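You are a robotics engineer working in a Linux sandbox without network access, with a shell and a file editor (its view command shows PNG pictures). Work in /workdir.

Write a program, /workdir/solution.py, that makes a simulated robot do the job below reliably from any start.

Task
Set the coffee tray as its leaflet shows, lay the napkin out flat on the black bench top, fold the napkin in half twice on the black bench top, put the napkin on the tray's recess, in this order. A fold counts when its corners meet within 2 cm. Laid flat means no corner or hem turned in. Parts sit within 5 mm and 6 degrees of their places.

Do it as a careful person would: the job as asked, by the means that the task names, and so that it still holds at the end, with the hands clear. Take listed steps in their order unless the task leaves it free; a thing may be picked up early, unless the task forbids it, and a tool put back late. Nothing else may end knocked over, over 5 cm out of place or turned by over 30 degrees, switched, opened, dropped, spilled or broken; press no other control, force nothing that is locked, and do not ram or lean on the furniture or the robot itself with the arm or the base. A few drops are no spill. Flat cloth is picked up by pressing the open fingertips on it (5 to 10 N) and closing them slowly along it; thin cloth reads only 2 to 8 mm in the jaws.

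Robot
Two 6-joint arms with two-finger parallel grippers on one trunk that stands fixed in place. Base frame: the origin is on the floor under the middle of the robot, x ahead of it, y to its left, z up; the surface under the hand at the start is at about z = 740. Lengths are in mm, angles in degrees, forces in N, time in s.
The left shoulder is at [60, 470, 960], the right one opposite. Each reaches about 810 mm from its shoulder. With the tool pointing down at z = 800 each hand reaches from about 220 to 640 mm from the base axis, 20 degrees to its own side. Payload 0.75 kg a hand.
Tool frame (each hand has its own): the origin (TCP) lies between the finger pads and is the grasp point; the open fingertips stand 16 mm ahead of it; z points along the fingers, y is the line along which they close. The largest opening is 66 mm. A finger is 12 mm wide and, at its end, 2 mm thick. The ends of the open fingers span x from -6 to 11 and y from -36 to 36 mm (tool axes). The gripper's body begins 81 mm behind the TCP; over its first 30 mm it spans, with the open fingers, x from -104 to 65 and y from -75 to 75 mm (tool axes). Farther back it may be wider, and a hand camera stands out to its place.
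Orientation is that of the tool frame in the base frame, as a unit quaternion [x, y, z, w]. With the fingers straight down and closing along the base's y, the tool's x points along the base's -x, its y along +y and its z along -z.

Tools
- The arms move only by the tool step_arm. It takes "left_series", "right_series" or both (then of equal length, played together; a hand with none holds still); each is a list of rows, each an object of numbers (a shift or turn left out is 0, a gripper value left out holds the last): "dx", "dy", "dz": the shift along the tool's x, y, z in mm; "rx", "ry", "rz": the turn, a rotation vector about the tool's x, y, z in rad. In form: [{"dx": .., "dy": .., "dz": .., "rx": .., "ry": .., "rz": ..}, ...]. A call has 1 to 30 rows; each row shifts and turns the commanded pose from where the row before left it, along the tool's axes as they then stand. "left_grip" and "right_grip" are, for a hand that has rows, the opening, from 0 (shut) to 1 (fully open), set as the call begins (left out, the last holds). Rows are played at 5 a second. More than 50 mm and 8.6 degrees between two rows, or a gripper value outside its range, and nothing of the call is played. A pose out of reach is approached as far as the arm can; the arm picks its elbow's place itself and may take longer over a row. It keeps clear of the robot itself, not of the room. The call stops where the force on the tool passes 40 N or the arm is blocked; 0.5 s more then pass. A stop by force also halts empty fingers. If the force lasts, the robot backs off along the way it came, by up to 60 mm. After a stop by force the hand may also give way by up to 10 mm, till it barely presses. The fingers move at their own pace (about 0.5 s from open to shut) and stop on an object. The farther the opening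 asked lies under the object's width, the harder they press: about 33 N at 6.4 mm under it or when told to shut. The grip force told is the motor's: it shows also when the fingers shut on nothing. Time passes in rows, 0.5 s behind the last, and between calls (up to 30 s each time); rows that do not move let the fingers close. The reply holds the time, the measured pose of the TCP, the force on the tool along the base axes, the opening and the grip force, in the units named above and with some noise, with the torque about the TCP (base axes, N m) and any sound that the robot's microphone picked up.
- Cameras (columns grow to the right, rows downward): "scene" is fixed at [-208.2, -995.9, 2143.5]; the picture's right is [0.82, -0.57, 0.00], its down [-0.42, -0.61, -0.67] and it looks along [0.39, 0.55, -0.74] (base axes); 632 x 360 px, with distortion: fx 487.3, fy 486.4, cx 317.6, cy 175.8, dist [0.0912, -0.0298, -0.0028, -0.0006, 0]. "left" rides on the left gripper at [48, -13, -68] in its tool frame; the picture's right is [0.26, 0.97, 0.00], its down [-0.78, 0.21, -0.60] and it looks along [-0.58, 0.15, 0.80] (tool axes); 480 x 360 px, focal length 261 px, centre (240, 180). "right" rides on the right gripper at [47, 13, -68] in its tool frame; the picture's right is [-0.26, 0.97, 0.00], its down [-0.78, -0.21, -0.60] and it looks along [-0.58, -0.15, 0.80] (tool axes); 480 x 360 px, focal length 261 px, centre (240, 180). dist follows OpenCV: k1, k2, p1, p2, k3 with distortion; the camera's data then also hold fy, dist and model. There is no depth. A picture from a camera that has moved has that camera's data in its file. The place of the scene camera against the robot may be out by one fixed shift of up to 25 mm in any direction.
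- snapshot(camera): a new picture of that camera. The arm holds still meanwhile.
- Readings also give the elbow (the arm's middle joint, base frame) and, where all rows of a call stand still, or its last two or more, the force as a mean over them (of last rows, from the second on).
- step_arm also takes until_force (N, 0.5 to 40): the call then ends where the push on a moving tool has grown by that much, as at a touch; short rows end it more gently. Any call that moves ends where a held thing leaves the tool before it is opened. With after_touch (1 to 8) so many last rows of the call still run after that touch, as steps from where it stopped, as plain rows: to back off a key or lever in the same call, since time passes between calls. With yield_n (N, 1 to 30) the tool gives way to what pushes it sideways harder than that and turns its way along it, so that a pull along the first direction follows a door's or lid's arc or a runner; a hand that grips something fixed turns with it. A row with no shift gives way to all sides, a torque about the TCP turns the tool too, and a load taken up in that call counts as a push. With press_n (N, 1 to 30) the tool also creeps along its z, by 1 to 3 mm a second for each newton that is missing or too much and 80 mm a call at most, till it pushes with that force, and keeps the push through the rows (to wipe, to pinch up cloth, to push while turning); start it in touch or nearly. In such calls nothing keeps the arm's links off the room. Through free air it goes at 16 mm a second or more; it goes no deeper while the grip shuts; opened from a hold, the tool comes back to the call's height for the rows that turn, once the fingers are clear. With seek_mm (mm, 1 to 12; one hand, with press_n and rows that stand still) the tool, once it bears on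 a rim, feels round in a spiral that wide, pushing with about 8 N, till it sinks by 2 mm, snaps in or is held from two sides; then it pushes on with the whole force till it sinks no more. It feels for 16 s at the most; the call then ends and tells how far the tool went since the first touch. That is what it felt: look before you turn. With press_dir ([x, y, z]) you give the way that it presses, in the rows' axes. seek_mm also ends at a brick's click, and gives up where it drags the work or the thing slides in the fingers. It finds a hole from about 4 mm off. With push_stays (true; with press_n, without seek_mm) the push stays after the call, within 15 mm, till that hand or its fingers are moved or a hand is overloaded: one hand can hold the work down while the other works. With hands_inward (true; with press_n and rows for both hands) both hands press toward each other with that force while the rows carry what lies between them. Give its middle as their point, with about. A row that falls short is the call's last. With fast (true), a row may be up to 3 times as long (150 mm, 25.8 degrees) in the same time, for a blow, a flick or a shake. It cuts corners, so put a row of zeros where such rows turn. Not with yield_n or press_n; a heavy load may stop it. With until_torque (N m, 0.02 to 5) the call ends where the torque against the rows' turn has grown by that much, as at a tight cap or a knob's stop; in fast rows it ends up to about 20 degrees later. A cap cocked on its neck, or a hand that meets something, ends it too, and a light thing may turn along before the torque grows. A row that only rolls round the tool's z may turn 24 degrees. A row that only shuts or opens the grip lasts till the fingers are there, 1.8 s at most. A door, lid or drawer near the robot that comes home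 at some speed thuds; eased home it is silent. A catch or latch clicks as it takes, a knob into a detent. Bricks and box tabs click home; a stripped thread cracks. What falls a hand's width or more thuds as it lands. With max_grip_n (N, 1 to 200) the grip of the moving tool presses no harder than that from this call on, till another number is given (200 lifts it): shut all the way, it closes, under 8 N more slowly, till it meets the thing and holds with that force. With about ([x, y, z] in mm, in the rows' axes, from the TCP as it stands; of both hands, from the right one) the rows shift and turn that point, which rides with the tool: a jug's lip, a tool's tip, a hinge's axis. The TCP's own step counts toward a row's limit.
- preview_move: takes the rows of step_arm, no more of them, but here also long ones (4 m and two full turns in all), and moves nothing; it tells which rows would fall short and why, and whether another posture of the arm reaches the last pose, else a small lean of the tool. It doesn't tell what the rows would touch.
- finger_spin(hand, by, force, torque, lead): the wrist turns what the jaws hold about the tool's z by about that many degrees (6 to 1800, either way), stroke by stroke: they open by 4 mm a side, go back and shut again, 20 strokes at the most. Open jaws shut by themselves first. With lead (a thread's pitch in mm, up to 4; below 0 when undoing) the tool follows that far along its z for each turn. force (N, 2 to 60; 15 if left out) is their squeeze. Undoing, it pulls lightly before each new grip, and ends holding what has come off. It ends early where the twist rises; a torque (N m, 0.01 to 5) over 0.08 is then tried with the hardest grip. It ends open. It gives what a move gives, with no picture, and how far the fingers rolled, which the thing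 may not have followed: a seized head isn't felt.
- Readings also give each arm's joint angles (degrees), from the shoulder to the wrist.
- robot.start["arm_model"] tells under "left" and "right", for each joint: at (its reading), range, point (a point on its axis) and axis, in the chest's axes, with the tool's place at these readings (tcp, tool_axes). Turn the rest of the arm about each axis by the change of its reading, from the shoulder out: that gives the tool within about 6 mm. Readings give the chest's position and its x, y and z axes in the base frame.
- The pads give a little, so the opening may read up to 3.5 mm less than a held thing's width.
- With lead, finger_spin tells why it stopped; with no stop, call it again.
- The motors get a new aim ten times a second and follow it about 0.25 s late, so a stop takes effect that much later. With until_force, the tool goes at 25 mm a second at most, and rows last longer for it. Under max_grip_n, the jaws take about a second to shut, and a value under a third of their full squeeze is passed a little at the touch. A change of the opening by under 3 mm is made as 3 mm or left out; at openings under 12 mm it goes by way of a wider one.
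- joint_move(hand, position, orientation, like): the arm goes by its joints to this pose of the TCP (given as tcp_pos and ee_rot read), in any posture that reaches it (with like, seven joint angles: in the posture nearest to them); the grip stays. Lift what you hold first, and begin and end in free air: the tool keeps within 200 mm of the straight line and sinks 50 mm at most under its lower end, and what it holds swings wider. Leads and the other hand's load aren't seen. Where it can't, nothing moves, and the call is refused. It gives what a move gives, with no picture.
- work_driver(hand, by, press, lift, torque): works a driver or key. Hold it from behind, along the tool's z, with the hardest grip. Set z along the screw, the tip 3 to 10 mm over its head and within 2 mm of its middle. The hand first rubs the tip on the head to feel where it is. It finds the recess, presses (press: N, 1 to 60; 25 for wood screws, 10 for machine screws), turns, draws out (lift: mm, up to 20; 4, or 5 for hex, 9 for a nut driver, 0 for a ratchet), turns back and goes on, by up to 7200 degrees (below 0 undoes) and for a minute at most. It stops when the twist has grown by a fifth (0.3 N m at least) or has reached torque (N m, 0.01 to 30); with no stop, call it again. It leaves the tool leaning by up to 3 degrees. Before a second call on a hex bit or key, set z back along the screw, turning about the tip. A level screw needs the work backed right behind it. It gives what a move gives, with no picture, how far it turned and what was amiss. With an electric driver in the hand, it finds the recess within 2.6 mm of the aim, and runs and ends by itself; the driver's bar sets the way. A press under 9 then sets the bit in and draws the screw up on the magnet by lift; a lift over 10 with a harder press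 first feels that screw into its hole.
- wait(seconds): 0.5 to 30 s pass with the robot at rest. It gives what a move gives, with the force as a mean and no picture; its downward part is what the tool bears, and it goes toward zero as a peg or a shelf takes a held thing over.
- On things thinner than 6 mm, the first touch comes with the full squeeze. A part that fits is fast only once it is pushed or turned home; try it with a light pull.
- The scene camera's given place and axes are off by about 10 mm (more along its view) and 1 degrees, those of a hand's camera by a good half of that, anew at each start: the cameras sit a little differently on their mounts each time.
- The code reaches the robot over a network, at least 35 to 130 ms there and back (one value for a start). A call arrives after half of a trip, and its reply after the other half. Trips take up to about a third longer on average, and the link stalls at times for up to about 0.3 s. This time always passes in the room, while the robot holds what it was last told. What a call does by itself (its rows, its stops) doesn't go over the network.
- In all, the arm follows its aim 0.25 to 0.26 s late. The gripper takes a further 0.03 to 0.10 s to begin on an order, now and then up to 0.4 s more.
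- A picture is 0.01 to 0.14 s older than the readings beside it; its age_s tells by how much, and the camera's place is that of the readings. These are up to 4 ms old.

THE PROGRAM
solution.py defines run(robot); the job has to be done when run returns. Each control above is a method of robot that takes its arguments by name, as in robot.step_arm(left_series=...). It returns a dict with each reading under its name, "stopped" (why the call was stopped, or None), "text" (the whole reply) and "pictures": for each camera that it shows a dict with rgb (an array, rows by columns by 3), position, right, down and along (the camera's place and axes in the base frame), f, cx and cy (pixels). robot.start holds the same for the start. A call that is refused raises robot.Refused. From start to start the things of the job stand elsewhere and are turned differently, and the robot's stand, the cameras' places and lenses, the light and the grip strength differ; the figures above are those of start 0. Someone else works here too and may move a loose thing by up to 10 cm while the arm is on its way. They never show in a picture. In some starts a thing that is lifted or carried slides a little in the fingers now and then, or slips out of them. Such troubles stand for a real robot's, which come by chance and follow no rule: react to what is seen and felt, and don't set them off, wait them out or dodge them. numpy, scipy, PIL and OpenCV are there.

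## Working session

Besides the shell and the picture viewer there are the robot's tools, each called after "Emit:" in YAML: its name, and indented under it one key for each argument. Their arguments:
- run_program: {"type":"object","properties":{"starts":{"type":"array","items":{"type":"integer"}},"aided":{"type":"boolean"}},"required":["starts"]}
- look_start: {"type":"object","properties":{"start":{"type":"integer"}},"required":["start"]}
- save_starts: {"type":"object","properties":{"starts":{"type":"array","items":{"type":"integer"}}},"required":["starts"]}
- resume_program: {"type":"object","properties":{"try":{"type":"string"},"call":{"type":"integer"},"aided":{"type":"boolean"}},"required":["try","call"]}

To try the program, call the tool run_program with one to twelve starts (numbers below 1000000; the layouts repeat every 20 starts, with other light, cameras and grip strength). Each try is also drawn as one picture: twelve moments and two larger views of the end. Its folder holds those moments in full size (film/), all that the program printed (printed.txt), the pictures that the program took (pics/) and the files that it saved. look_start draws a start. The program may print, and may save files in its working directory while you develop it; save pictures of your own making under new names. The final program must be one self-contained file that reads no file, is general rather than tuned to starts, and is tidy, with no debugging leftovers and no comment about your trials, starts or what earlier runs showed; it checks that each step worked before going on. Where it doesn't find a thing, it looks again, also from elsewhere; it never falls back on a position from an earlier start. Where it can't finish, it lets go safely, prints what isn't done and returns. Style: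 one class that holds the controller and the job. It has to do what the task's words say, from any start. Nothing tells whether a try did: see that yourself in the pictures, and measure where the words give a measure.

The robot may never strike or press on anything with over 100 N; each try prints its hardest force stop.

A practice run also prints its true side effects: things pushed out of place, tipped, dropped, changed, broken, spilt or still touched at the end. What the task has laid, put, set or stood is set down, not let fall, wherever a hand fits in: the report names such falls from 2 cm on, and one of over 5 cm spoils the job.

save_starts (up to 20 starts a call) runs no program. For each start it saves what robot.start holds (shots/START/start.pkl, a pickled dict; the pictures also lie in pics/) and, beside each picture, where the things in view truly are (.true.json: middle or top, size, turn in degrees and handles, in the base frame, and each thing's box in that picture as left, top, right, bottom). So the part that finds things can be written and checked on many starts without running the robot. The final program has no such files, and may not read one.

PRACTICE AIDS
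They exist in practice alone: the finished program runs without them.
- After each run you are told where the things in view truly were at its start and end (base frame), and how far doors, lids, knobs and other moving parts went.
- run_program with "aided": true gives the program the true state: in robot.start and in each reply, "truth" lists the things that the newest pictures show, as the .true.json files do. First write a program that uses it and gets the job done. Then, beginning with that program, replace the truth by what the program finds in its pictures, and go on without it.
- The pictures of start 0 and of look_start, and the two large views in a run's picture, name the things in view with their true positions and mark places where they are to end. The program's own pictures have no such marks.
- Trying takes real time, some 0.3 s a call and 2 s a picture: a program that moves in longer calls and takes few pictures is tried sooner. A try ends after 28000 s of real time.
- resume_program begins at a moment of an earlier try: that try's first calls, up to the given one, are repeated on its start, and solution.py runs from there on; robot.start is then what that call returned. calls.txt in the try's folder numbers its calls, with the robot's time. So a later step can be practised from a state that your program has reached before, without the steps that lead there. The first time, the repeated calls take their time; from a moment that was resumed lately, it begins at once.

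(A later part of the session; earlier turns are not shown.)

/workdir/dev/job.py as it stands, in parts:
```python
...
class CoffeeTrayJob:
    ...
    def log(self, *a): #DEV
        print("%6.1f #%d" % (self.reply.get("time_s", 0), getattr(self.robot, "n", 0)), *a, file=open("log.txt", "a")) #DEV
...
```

View /tmp/m.png

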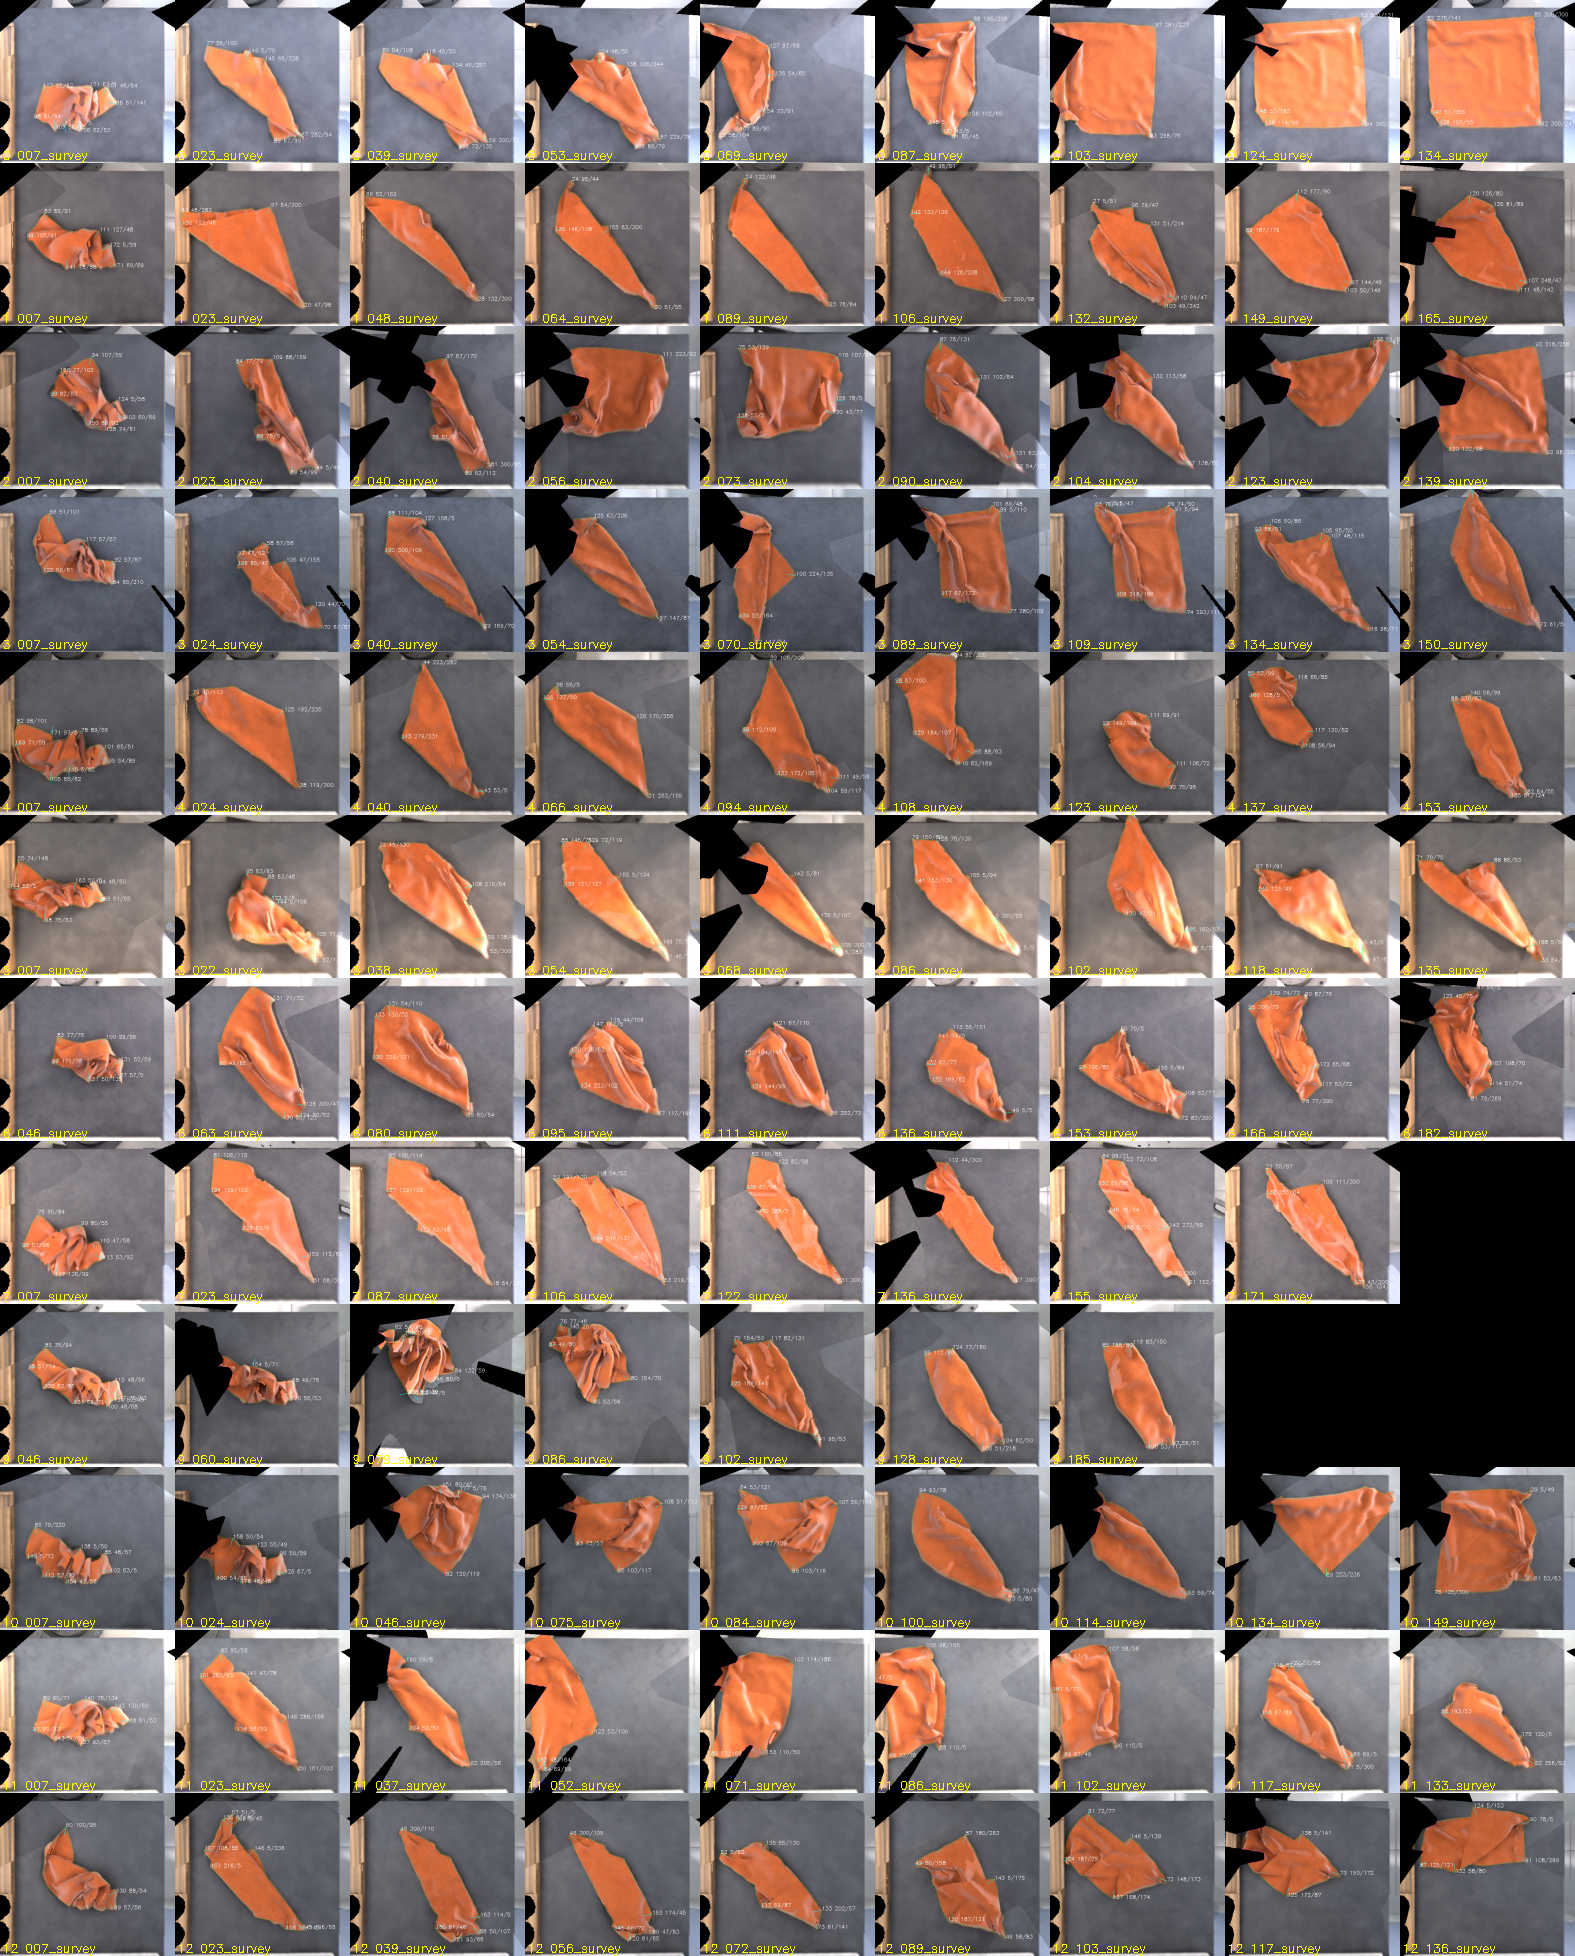

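```bash
cd /workdir; python3 - <<'E'
import glob,cv2,numpy as np,re
ims=[]
for st in (0,2,3,10,11,1,4):
  d='runs/089_start%d'%st; T=open(d+'/log.txt').read().split('\n')
  for f in sorted(glob.glob(d+'/map_*holds*')):
    n=int(re.search(r'map_(\d+)',f)[1]); im=cv2.imread(f)[10:440,50:510].copy()
    i=next(i for i,l in enumerate(T) if ' #%d holds'%n in l); t=next(l for l in T[i::-1] if 'TRUTH survey' in l); C=eval(t[t.index('[['):t.index(']]')+2])
    for k,c in enumerate(C): cv2.putText(im,str(k),(c[1]+40-5,c[0]+30+5),0,.6,(0,255,0),2)
    s=' '.join(re.findall(r'firm left (\S+)|$',l)[0] or ('L'+l.split()[3][0]+l.split()[4] if 'LAY' in l else '') for l in T[i:i+7] if 'firm left' in l or 'LAY' in l)
    im=cv2.resize(im,None,fx=.55,fy=.55,interpolation=cv2.INTER_AREA); cv2.putText(im,'%d #%d %s'%(st,n,s),(2,230),0,.45,(0,255,255)); ims.append(im)
print(len(ims)); ims+=[0*ims[0]]*(-len(ims)%6)
cv2.imwrite('/tmp/m.png',np.vstack([np.hstack(ims[k:k+6]) for k in range(0,len(ims),6)]))
E
grep -h -B1 "firm left 0\.[0-6]\|firm left -" runs/089_*/log.txt | grep press | cut -c1-120; echo; grep -h -B1 "firm left [1-9]" runs/089_*/log.txt | grep press | cut -c1-120 | head -12
```

```text
27
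  53.4 #28 press left 36.0 [ 1.13 -1.13  1.32] [2.0, -0.9, 11.4] -29 -29 0
 140.3 #69 press left 36.0 [ 0.84 -0.54  2.77] [-3.8, 4.4, 10.6] 108 -72 0
 229.7 #111 press left 36.0 [ 1.59 -2.11  3.1 ] [-9.2, 5.7, 8.7] 134 -46 0
  82.2 #52 press left 35.9 [0.64 0.11 1.  ] [-2.3, 1.9, 9.2] -175 5 0
 182.7 #91 press left 36.0 [-0.28 -0.24  3.35] [-0.2, -1.3, 9.4] 3 -27 3
 109.4 #62 press left 36.0 [0.56 0.29 3.11] [-2.0, 2.8, 8.6] -45 -45 0
 188.4 #96 press left 35.5 [-0.38 -0.16  2.38] [-6.0, 4.9, 7.8] 126 -54 0
 217.7 #114 press left 35.9 [-0.4  -0.77  2.28] [-7.9, 6.4, 9.0] 132 -48 0
  91.0 #45 press left 36.0 [1.97 0.45 3.23] [-0.5, 0.1, 8.1] 107 -73 0
 145.3 #73 press left 36.0 [ 0.38 -0.46  2.44] [-0.5, 0.6, 9.9] -56 -56 0
 147.5 #73 press left 36.0 [0.01 0.25 4.36] [-4.7, 3.8, 8.7] -57 -57 0
 270.6 #116 press left 36.0 [0.67 1.09 1.79] [-1.5, 0.8, 13.8] 129 -51 0
 228.1 #142 press left 36.0 [ 1.36 -0.54  3.13] [-3.2, 1.6, 10.9] -68 -68 0
 228.4 #108 press left 35.8 [ 0.76 -1.39  2.46] [-2.6, 3.0, 6.9] -21 -21 0

  18.1 #12 press left 36.0 [ 2.27 -0.37  1.78] [-10.3, 8.2, 9.4] 115 -65 0
  57.4 #28 press left 36.0 [0.68 1.89 2.23] [-3.0, 1.6, 9.3] -121 59 0
 118.8 #59 press left 35.7 [0.07 0.74 1.79] [-9.0, 3.8, 8.4] 165 -15 0
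 151.8 #74 press left 36.0 [ 0.27 -0.4   2.79] [-2.8, 3.6, 7.6] -32 -32 0
 190.2 #93 press left 36.0 [ 1.59 -1.43  2.02] [-4.9, 2.1, 10.5] 132 -48 0
 222.5 #108 press left 35.7 [ 0.3  -0.08  2.26] [-3.1, 3.0, 9.1] -46 -46 0
  16.2 #12 press left 36.0 [0.03 0.06 2.08] [0.6, -1.5, 11.4] 7 7 0
  68.6 #37 press left 36.4 [-0.16  0.66  1.52] [1.2, 0.0, 9.9] -130 50 0
 104.7 #53 press left 35.7 [-0.1  -0.67  2.23] [-1.9, 1.8, 11.7] 49 -119 0
 155.7 #78 press left 35.7 [-0.78 -0.05  0.26] [-4.9, 1.0, 10.9] -152 28 0
 195.2 #95 press left 36.0 [-0.47 -0.62  1.43] [-0.3, -0.1, 9.1] -146 34 0
 244.6 #121 press left 36.0 [ 0.86 -1.26  2.52] [-3.2, 3.7, 10.9] 91 -89 0
```

View /tmp/m.png

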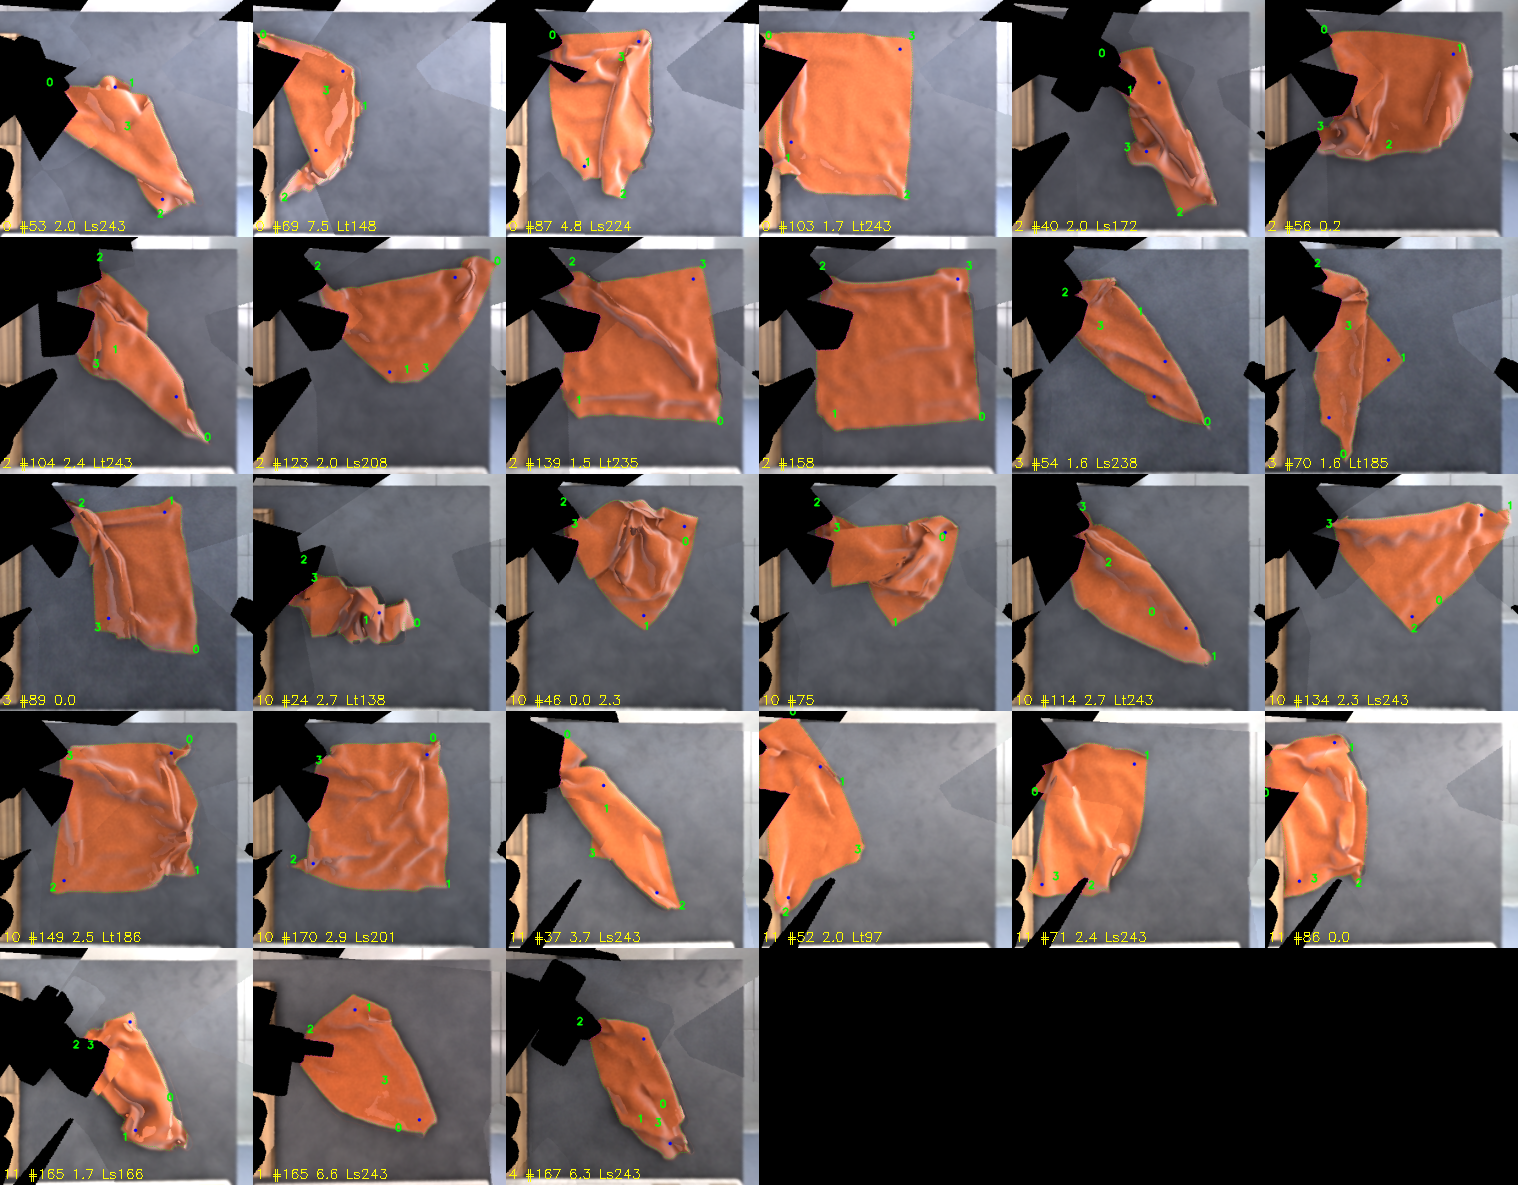

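```bash
cd /workdir; ls; wc -l src/*.py; cat src/00_head.py src/05_helpers.py src/10_arm.py
```

```text
__pycache__
dev
exp
pics
runs
shots
solution.py
src
start0
    79 src/00_head.py
    90 src/05_helpers.py
   240 src/10_arm.py
   113 src/20_camera.py
   236 src/30_tray.py
    73 src/40_room.py
   189 src/42_parts_see.py
   291 src/45_parts_move.py
   126 src/50_napkin.py
   167 src/60_cloth.py
   251 src/65_spread.py
   162 src/70_fold.py
    43 src/80_dev.py
     4 src/90_run.py
  2064 total
"""Sets the coffee tray, then spreads the napkin, folds it twice and lays it in the tray's recess.

Lengths are in mm and angles in degrees.  Poses are (position, rotation matrix) in the base frame.
The tray doubles as a calibration target: every picture of it refines a model of each arm's errors.
"""
import itertools
from types import SimpleNamespace as Record

import cv2
import numpy as np
from scipy import ndimage
from scipy.spatial.transform import Rotation

UP = np.array([0.0, 0.0, 1.0])
SIDE = {"left": -1, "right": 1}
OTHER = {"left": "right", "right": "left"}

# Arm: link lengths, joint limits kept a little inside the true ones, and the joints' softness.
UPPER_ARM, ELBOW_OFFSET, FOREARM, HAND = 300.0, 60.0, 300.0, 200.0
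JOINT_LOW = np.array([-100.0, -60.0, 27.0, -150.0, 12.0, -168.0])
JOINT_HIGH = np.array([100.0, 70.5, 160.0, 150.0, 120.0, 168.0])
COMPLIANCE = np.array([1.0, 0.19, 0.21, 3.0, 1.2, 3.0])  # degrees per N m
STAND_X = 256.0  # how near a low gripper's body may come to the robot's stand
FREE_FORCE = 2.0  # the upward force that friction makes a hand read on its way down

# Gripper, in the tool frame; a finger's y counts outward from half the opening.
OPENING = 66.0
GRIP = 20.0  # squeeze on the parts, N
TIP = np.array([2.5, 0.0, 16.5])
FINGER_SECTIONS = ((17.0, -2.0, 8.0, 0.0, 2.5), (-36.0, -24.0, 27.0, 4.0, 26.0), (-70.0, -22.0, 22.0, 4.0, 27.0))
BODY_BOXES = (((-23, -76, -99), (21, 76, -75)), ((15, -26, -96), (68, 26, -66)), ((-118, -23, -138), (-20, 23, -95)),
              ((-40, -32, -230), (32, 32, -95)))

# Spread of the arm errors: joint offsets, base shift, base lean, camera shift, camera turn.
ERROR_SPREAD = np.array([0.7, 0.7, 1.0, 2.5, 2.0, 2.0, 5, 5, 3, 0.35, 0.35, 5, 5, 5, 0.8, 0.8, 0.8])
ERRORS = {"left": np.arange(17), "right": np.arange(17, 34)}
TRAY_POSE = np.arange(34, 37)

# Tray, in its own frame: u points from the recess to the seats, v to the left.
BENCH_Z, RECESS_Z, PLATE_Z, RIM_Z = 740.0, 748.0, 755.0, 758.0
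TRAY_HALF = np.array([172.0, 115.0])
PLATE_U, RECESS_U = 26.0, -69.0
SEATS = {"glass": (132.5, 72.8, 21.1), "dish": (132.5, 0.0, 25.6), "pumpkin": (132.5, -72.8, 23.1),
         "pot": (61.7, 72.8, 25.4), "jug": (61.7, 0.0, 19.6), "saucer": (61.7, -72.8, 27.4)}

# The parts in the leaflet's order.
#   rim: height, then the radii of the edges seen there; bulge: half height of a rounded body; skirt: a disc's thickness
#   hue: log(R/G), log(G/B) and log brightness against the bench; patch: the radii between which that colour shows
#   grip: width, fingertips' height and pad depth of the hold; lug: reach and radius of a handle or spout
#   on: the part that carries it; foot: the height of its foot when set; yaw and period: its turn when set
PARTS = {name: Record(**{"bulge": 0.0, "skirt": 0.0, "lug": None, "on": None, "foot": RECESS_Z, "yaw": None, "period": 360.0, **spec})
         for name, spec in dict(
    glass=dict(radius=23.0, height=72.0, rim=(72.0, 21.3, 23.1), hue=(0.0, 0.0, 0.1), patch=(0, 20), grip=(45, 51, 9)),
    dish=dict(radius=24.5, height=12.0, rim=(11.5, 22.0, 24.8), hue=(0.23, 0.8, 0.4), patch=(0, 22), grip=(49, 5.5, 3)),
    candle=dict(radius=19.0, height=22.0, rim=(22.0, 19.1), hue=(0.02, 0.08, 1.1), patch=(0, 18), grip=(38, 11, 5),
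                on="dish", foot=752.0),
    pumpkin=dict(radius=25.5, height=46.0, rim=(19.0, 25.0), hue=(0.55, 0.85, 0.45), patch=(6, 22), grip=(49, 13, 6),
                 bulge=21.0, yaw=0.0, period=36.0),
    pot=dict(radius=25.0, height=38.0, rim=(38.0, 22.0, 24.8), hue=(0.42, 0.1, 0.2), patch=(22.5, 25), grip=(49, 19, 9)),
    lid=dict(radius=26.0, height=26.0, rim=(12.0, 26.0), hue=(0.15, 0.24, 0.65), patch=(0, 24), grip=(17, 16, 4),
             skirt=4.0, on="pot", foot=779.0),
    jug=dict(radius=20.5, height=52.0, rim=(52.0, 15.0, 18.3), hue=(0.02, 0.08, 1.0), patch=(15, 18), grip=(36.5, 36, 12),
             lug=(18.0, 6.0), yaw=90.0),
    saucer=dict(radius=29.0, height=16.0, rim=(16.0, 29.1), hue=(0.02, 0.08, 1.0), patch=(0, 28), grip=(57, 9, 4)),
    cup=dict(radius=26.5, height=50.0, rim=(50.0, 23.8, 26.7), hue=(-0.22, 0.14, 0.2), patch=(24, 26.5), grip=(53, 31, 9),
             lug=(35.0, 9.0), yaw=-90.0, on="saucer", foot=753.0),
).items()}

HEADINGS, TILTS = np.arange(-180.0, 180.0, 6.0), np.arange(-42.0, 52.0, 3.0)  # the holds that are tried

# The bench in the frame of the tray as first seen: where parts may stand and where the napkin has room (each as near
# right and far left corner), the wall, the two leaning leaflets (foot, end, side) and the next table's things.
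PARTS_AREA = np.array([[-215.0, -312.0], [350.0, 115.0]])
BENCH_FREE = np.array([[-205.0, 117.0], [222.0, 500.0]])
WALL_U = 378.0
LEAFLETS = ((218.0, 90.0, 1), (170.0, -308.0, -1))
CLUTTER_V, CLUTTER_Z = -335.0, 772.0

NAPKIN = 296.0  # side

def turn(axis, degrees):
    """Rotation matrix about the x, y or z axis."""
    c, s = np.cos(np.radians(degrees)), np.sin(np.radians(degrees))
    if axis == "x":
        return np.array([[1, 0, 0], [0, c, -s], [0, s, c]])
    if axis == "y":
        return np.array([[c, 0, s], [0, 1, 0], [-s, 0, c]])
    return np.array([[c, -s, 0], [s, c, 0], [0, 0, 1]])


def spin(vector):
    """Rotation matrix of a rotation vector in degrees."""
    return cv2.Rodrigues(np.radians(np.asarray(vector, float)))[0]


def spin_vector(matrix):
    return np.degrees(Rotation.from_matrix(matrix).as_rotvec())


def tool_axes(heading, tilt=0.0):
    """Tool orientation whose camera looks toward `heading`; a positive tilt leans the fingers that way."""
    return turn("z", heading) @ turn("y", 180.0 - tilt)


def wrap(degrees, period=360.0):
    return (degrees + period / 2) % period - period / 2


def bearing(vector):
    return np.degrees(np.arctan2(vector[1], vector[0]))


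def direction(degrees):
    """Level unit vector (or vectors) at the given bearing."""
    a = np.radians(degrees)
    return np.stack([np.cos(a), np.sin(a), np.zeros_like(a)], -1)


def length(vectors):
    return np.linalg.norm(vectors, axis=-1)


def unit(vectors):
    return vectors / np.maximum(length(vectors), 1e-9)[..., None]


def at_height(point, z):
    return np.array([point[0], point[1], z], float)


def at_height_all(points, z):
    return points * [1, 1, 0] + z * UP


def box_corners(low, high):
    return np.array(np.meshgrid(*zip(low, high), indexing="ij"), float).reshape(3, -1).T


def sample(image, pixels, outside=0.0):
    """Bilinear samples of an image at an array of (column, row) positions."""
    flat = np.clip(pixels, -1e4, 1e4).reshape(-1, pixels.shape[-2], 2).astype(np.float32)
    values = cv2.remap(image, flat, None, cv2.INTER_LINEAR, borderValue=(outside,) * 4)
    return values.reshape(pixels.shape[:-1] + image.shape[2:])


class CoffeeTrayJob:
    """Controller of the two arms, and the job that it does."""

    class Trouble(Exception):
        """A step that cannot be finished."""

    def __init__(self, robot):
        self.robot = robot
        self.reading, self.gap, self.command, self.mount = {}, {}, {}, {}
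        self.note(robot.start)
        for hand in SIDE:
            position, axes = self.command[hand] = self.reading[hand]
            eye, eye_axes = self.given_pose(robot.start["pictures"][hand])
            self.mount[hand] = axes.T @ (eye - position), axes.T @ eye_axes
        self.estimate = np.zeros(37)
        self.sightings = []
        self.trace = [] #DEV
        self.covariance = np.eye(34) #DEV
        self.parts, self.heading, self.twist, self.skins = {}, {}, {}, {}
        self.slant = dict.fromkeys(SIDE, 0)
        self.done = []
        self.friction = {hand: np.zeros((2, 6)) for hand in SIDE}
        self.adrift = set()

    # ---------------------------------------------------------------- kinematics

    @staticmethod
    def shoulder(hand):
        return np.array([60.0, -470.0 * SIDE[hand], 960.0])

    def forward(self, hand, q):
        """Tool pose of the ideal arm."""
        side = SIDE[hand]
        axes = turn("z", side * q[0]) @ turn("y", q[1])
        position = self.shoulder(hand) + axes @ [ELBOW_OFFSET, 0.0, UPPER_ARM]
        axes = axes @ turn("y", q[2])
        position = position + FOREARM * axes[:, 2]
        axes = axes @ turn("z", side * q[3]) @ turn("y", q[4]) @ turn("z", side * q[5])
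        return position + HAND * axes[:, 2], axes

    def inverse(self, hand, position, axes):
        """Joint angles of the ideal arm, elbow up; a pose out of reach gives the stretched arm."""
        side, upper = SIDE[hand], np.hypot(ELBOW_OFFSET, UPPER_ARM)
        wrist = position - HAND * axes[:, 2] - self.shoulder(hand)
        bend = np.arccos(np.clip((wrist @ wrist - upper ** 2 - FOREARM ** 2) / (2 * upper * FOREARM), -1, 1))
        crook = np.arctan2(ELBOW_OFFSET, UPPER_ARM)
        lean = np.arctan2(np.hypot(*wrist[:2]), wrist[2])
        lean -= np.arctan2(FOREARM * np.sin(bend), upper + FOREARM * np.cos(bend))
        swing = np.arctan2(wrist[1], wrist[0])
        m = (turn("z", np.degrees(swing)) @ turn("y", np.degrees(lean + bend))).T @ axes
        return np.degrees([side * swing, lean - crook, bend + crook, side * np.arctan2(m[1, 2], m[0, 2]),
                           np.arccos(np.clip(m[2, 2], -1, 1)), side * np.arctan2(m[2, 1], -m[2, 0])])

    def true_pose(self, hand, q, errors=None):
        """Where the tool really is when the joints read q."""
        errors = self.estimate[ERRORS[hand]] if errors is None else errors
        position, axes = self.forward(hand, q + errors[:6])
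        lean, base = spin([errors[9], errors[10], 0.0]), self.shoulder(hand)
        return base + errors[6:9] + lean @ (position - base), lean @ axes

    def joints_for(self, hand, position, axes):
        """The joint readings at which the tool really has this pose."""
        errors = self.estimate[ERRORS[hand]]
        lean, base = spin([errors[9], errors[10], 0.0]), self.shoulder(hand)
        return self.inverse(hand, base + lean.T @ (position - base - errors[6:9]), lean.T @ axes) - errors[:6]

    def reaches(self, hand, position, axes, margin=0.0):
        """Whether the joints allow this pose, with the gripper clear of the robot's stand."""
        q = self.joints_for(hand, position, axes)
        x, _, z = self.forward(hand, q)[0] - 100 * axes[:, 2]
        clear = z > 1000 or x > STAND_X - 0.45 * max(z - 857, 0)
        return bool(clear and np.all(q > JOINT_LOW + margin) and np.all(q < JOINT_HIGH - margin))

    def joints(self, hand):
        return self.inverse(hand, *self.reading[hand])

    def pose(self, hand):
        return self.true_pose(hand, self.joints(hand))

    def camera_on_tool(self, hand, errors=None):
        errors = self.estimate[ERRORS[hand]] if errors is None else errors
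        return self.mount[hand][0] + errors[11:14], spin(errors[14:17]) @ self.mount[hand][1]

    # ---------------------------------------------------------------- motion

    def note(self, reply):
        for hand in SIDE:
            axes = Rotation.from_quat(reply[hand + "_ee_rot"]).as_matrix()
            self.reading[hand] = np.array(reply[hand + "_tcp_pos"], float), axes
            self.gap[hand] = reply[hand + "_finger_gap"]
        self.reply = reply

    def dead_band(self, hand, q):
        """Middle and half width of the range in which a joint's command may lie off its angle at rest."""
        upper, fore, tool = np.sin(np.radians([q[1] + 11.3, q[1] + q[2], q[1] + q[2] + q[4]]))
        weight = 6.2 * upper + 3.6 * fore + 0.65 * tool + 0.12  # rough torque at the shoulder, N m
        low, high = self.friction[hand]
        half = np.array([0.1, 0.45 + 0.05 * weight, 0.3, 0.15, 0.2, 0.2])
        return (np.array([0.0, -0.1 - 0.15 * weight, -0.25, 0.0, 0.0, 0.0]) + (high + low) / 2,
                np.maximum(half + (high - low) / 2, 0.4 * half))

    def play(self, aims, gap=None, step=48.0, **options):
        """Sends each hand in `aims` through its commanded joint angles; tells whether no stop came."""
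        rows, poses = {hand: [] for hand in aims}, {hand: [self.command[hand]] for hand in aims}
        for postures in zip(*aims.values()):
            moves = []
            for hand, q in zip(aims, postures):
                (position, axes), (goal, goal_axes) = poses[hand][-1], self.forward(hand, q)
                moves.append((goal - position, spin_vector(axes.T @ goal_axes)))
            count = int(max(max(1, np.ceil(length(a) / step), np.ceil(length(b) / 8.4)) for a, b in moves))
            for hand, (shift, rotation) in zip(aims, moves):
                for _ in range(count):
                    position, axes = poses[hand][-1]
                    values = np.r_[axes.T @ shift, np.radians(rotation)] / count
                    rows[hand].append(dict(zip(("dx", "dy", "dz", "rx", "ry", "rz"), values.tolist())))
                    poses[hand].append((position + shift / count, axes @ spin(rotation / count)))
        if gap is not None:
            options.update({hand + "_grip": float(np.clip(gap / OPENING, 0, 1)) for hand in aims})
        for first in range(0, max(map(len, rows.values())), 30):
            series = {hand + "_series": rows[hand][first:first + 30] for hand in aims}
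            self.note(self.robot.step_arm(**series, **options))
            if self.reply["stopped"] or any("out of reach" in key for key in self.reply):
                self.command.update({hand: self.reading[hand] for hand in aims})
                self.adrift.update(aims)
                self.log("STOPPED", self.reply["stopped"], [v for k, v in self.reply.items() if "out of reach" in k]) #DEV
                return False
            self.command.update({hand: poses[hand][:first + 31][-1] for hand in aims})
        return True

    def give(self, hand, q, force):
        """Angles by which the soft joints must be led for the fingertips to exert this force."""
        poses = [self.forward(hand, q + 0.01 * e) for e in np.vstack([np.zeros(6), np.eye(6)])]
        tips = np.array([position + axes @ TIP for position, axes in poses])
        return COMPLIANCE * ((tips[1:] - tips[0]) @ force) / np.radians(0.01) / 1000

    def follow(self, paths, rest=0, **options):
        """Moves each hand through the joint angles of its path, leading each joint by its friction.

        `rest` more rows let the arm come to a stand, and the friction is learnt from where it does.
        """
        aims, ways = {hand: [] for hand in paths}, {}
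        for hand, path in paths.items():
            if hand in self.adrift and self.tip(hand)[2] > RIM_Z + 60:
                self.synchronise(hand)
            first = before = self.joints(hand)
            middle, half = self.dead_band(hand, before)
            drag = np.clip((self.inverse(hand, *self.command[hand]) - before - middle) / half, -1, 1)
            for q in path + path[-1:] * rest:
                middle, half = self.dead_band(hand, q)
                drag = np.clip(drag + (q - before) / 0.12, -1, 1)
                aims[hand].append(q + middle + half * drag)
                before = q
            ways[hand] = np.where((before - first) * drag > 1.0, np.trunc(drag), 0)
        if not self.play(aims, **options):
            return False
        for hand, way in ways.items():
            if rest and hand not in self.adrift and self.tip(hand)[2] > BENCH_Z + 10:
                short = np.clip(paths[hand][-1] - self.joints(hand), -0.6, 0.6)
                self.friction[hand] += 0.3 * short * np.array([way < 0, way > 0])
        return True

    def bear_down(self, hand, force, floor, tries=5):
        """Leads the fingertips down until they press with this force; `floor` is where they should touch."""
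        felt = self.reply[hand + "_ft_force"][2] - FREE_FORCE
        for _ in range(tries):
            q, (position, axes) = self.joints(hand), self.pose(hand)
            air = np.clip(self.tip(hand)[2] - floor, 0, 8) if felt < 2.5 else 0.0
            lead = self.joints_for(hand, position - air * UP, axes) - q + self.give(hand, q, (felt - force) * UP)
            aim = self.inverse(hand, *self.command[hand]) + lead
            if not self.play({hand: [aim, aim, aim]}):
                return False
            felt = self.reply.get(hand + "_mean force", self.reply[hand + "_ft_force"])[2] - FREE_FORCE
            if felt > force - 1.5:
                return True
        return False

    def straight(self, hand, start, goal, step):
        """Joint angles along the straight line between two tool poses."""
        rotation = spin_vector(start[1].T @ goal[1])
        count = int(max(1, np.ceil(length(goal[0] - start[0]) / step), np.ceil(length(rotation) / 7.0)))
        return [self.joints_for(hand, start[0] + (goal[0] - start[0]) * t, start[1] @ spin(rotation * t))
                for t in np.arange(1, count + 1) / count]

    def sweep(self, hand, start, goal, step=38.0):
        """Joint angles evenly spaced between two postures."""
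        ways = [self.forward(hand, start + (goal - start) * t) for t in np.linspace(0, 1, 5)]
        travel = sum(length(b[0] - a[0]) for a, b in zip(ways, ways[1:]))
        turning = sum(length(spin_vector(a[1].T @ b[1])) for a, b in zip(ways, ways[1:]))
        count = int(max(1, np.ceil(travel / step), np.ceil(turning / 7.2)))
        return [start + (goal - start) * t for t in np.arange(1, count + 1) / count]

    def line_to(self, hand, position, axes=None, step=25.0, **options):
        start = self.pose(hand)
        goal = np.asarray(position, float), start[1] if axes is None else axes
        return self.follow({hand: self.straight(hand, start, goal, step)}, **options)

    def swing_to(self, hand, position, axes, **options):
        """Takes an empty hand to a pose by its joints, arching over what stands in the way."""
        start, goal = self.joints(hand), self.joints_for(hand, np.asarray(position, float), axes)
        path = self.sweep(hand, start, goal)
        share = np.arange(1, len(path) + 1) / len(path)

        def room(q):
            pose = self.true_pose(hand, q)
            return min(self.clearance(*pose, OPENING), self.room_beside(hand, *pose))

        least = min(25.0, room(start) - 2, room(goal) - 2)
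        arches = [list(path - np.outer(np.sqrt(4 * share * (1 - share)), [0, arch, 0, 0, 0, 0])) for arch in range(0, 31, 5)]
        clear = next((arch for arch in arches if all(room(q) > least for q in arch)), None)
        if not clear: self.log("NO ARCH", hand, [round(min(map(room, arch))) for arch in arches], round(least)) #DEV
        return self.follow({hand: clear or max(arches, key=lambda arch: min(map(room, arch)))}, **options)

    def set_gap(self, hand, gap, **options):
        return self.play({hand: [self.inverse(hand, *self.command[hand])]}, gap=gap, **options)

    def synchronise(self, hand):
        """Makes the commanded pose known, by commanding it outright where the arm stands."""
        q = self.joints(hand)
        position, axes = self.forward(hand, q + self.dead_band(hand, q)[0])
        try:
            self.note(self.robot.joint_move(hand=hand, position=position.tolist(), like=np.insert(q, 2, 0).tolist(),
                                            orientation=Rotation.from_matrix(axes).as_quat().tolist()))
            self.command[hand] = self.reading[hand] if self.reply["stopped"] else (position, axes)
            self.adrift.discard(hand)
        except self.robot.Refused:
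            pass

    def settle(self, hand, position, axes, point=np.zeros(3), within=(0.8, 1.5, 1.0), tries=6):
        """Works a point of the tool onto its place against the joints' friction.

        `within` holds the level distance, the height and the angle that may remain.
        """
        scale, boldness, step = np.repeat(within, (2, 1, 3)), np.full(6, 0.7), np.zeros(6)

        def miss(q):
            now, now_axes = self.true_pose(hand, q)
            return np.r_[now + now_axes @ point - position - axes @ point, spin_vector(now_axes @ axes.T)] / scale

        for attempt in range(tries + 1):
            q = self.joints(hand)
            left = miss(q)
            self.trace.append(left * scale) #DEV
            if max(length(left[:2]), abs(left[2]), length(left[3:])) < 1:
                return True
            slopes = np.array([miss(q + 0.01 * e) - left for e in np.eye(6)]).T / 0.01
            before, step = step, -np.linalg.solve(slopes.T @ slopes + np.diag([1, 8, 3, 1, 1, 1]), slopes.T @ left)
            boldness[step * before < -0.01] *= 0.6
            aim = self.inverse(hand, *self.command[hand])
            middle, half = self.dead_band(hand, q)
            slack = np.maximum(half - np.sign(step) * (aim - q - middle), 0) * (np.abs(step) > 0.25 * half)
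            if attempt == tries or not self.play({hand: [aim + step + boldness * np.sign(step) * slack] * 4}):
                return False

    def park(self, hand):
        position = np.array([270.0, -440.0 * SIDE[hand], 1020.0])
        for _ in range(3):
            if length(self.pose(hand)[0] - position) < 40 or self.swing_to(hand, position, tool_axes(0)):
                return
            self.line_to(hand, self.pose(hand)[0] + [0, -70 * SIDE[hand], 20])

    def use(self, hand):
        """Gives one hand the whole bench."""
        self.park(OTHER[hand])
```

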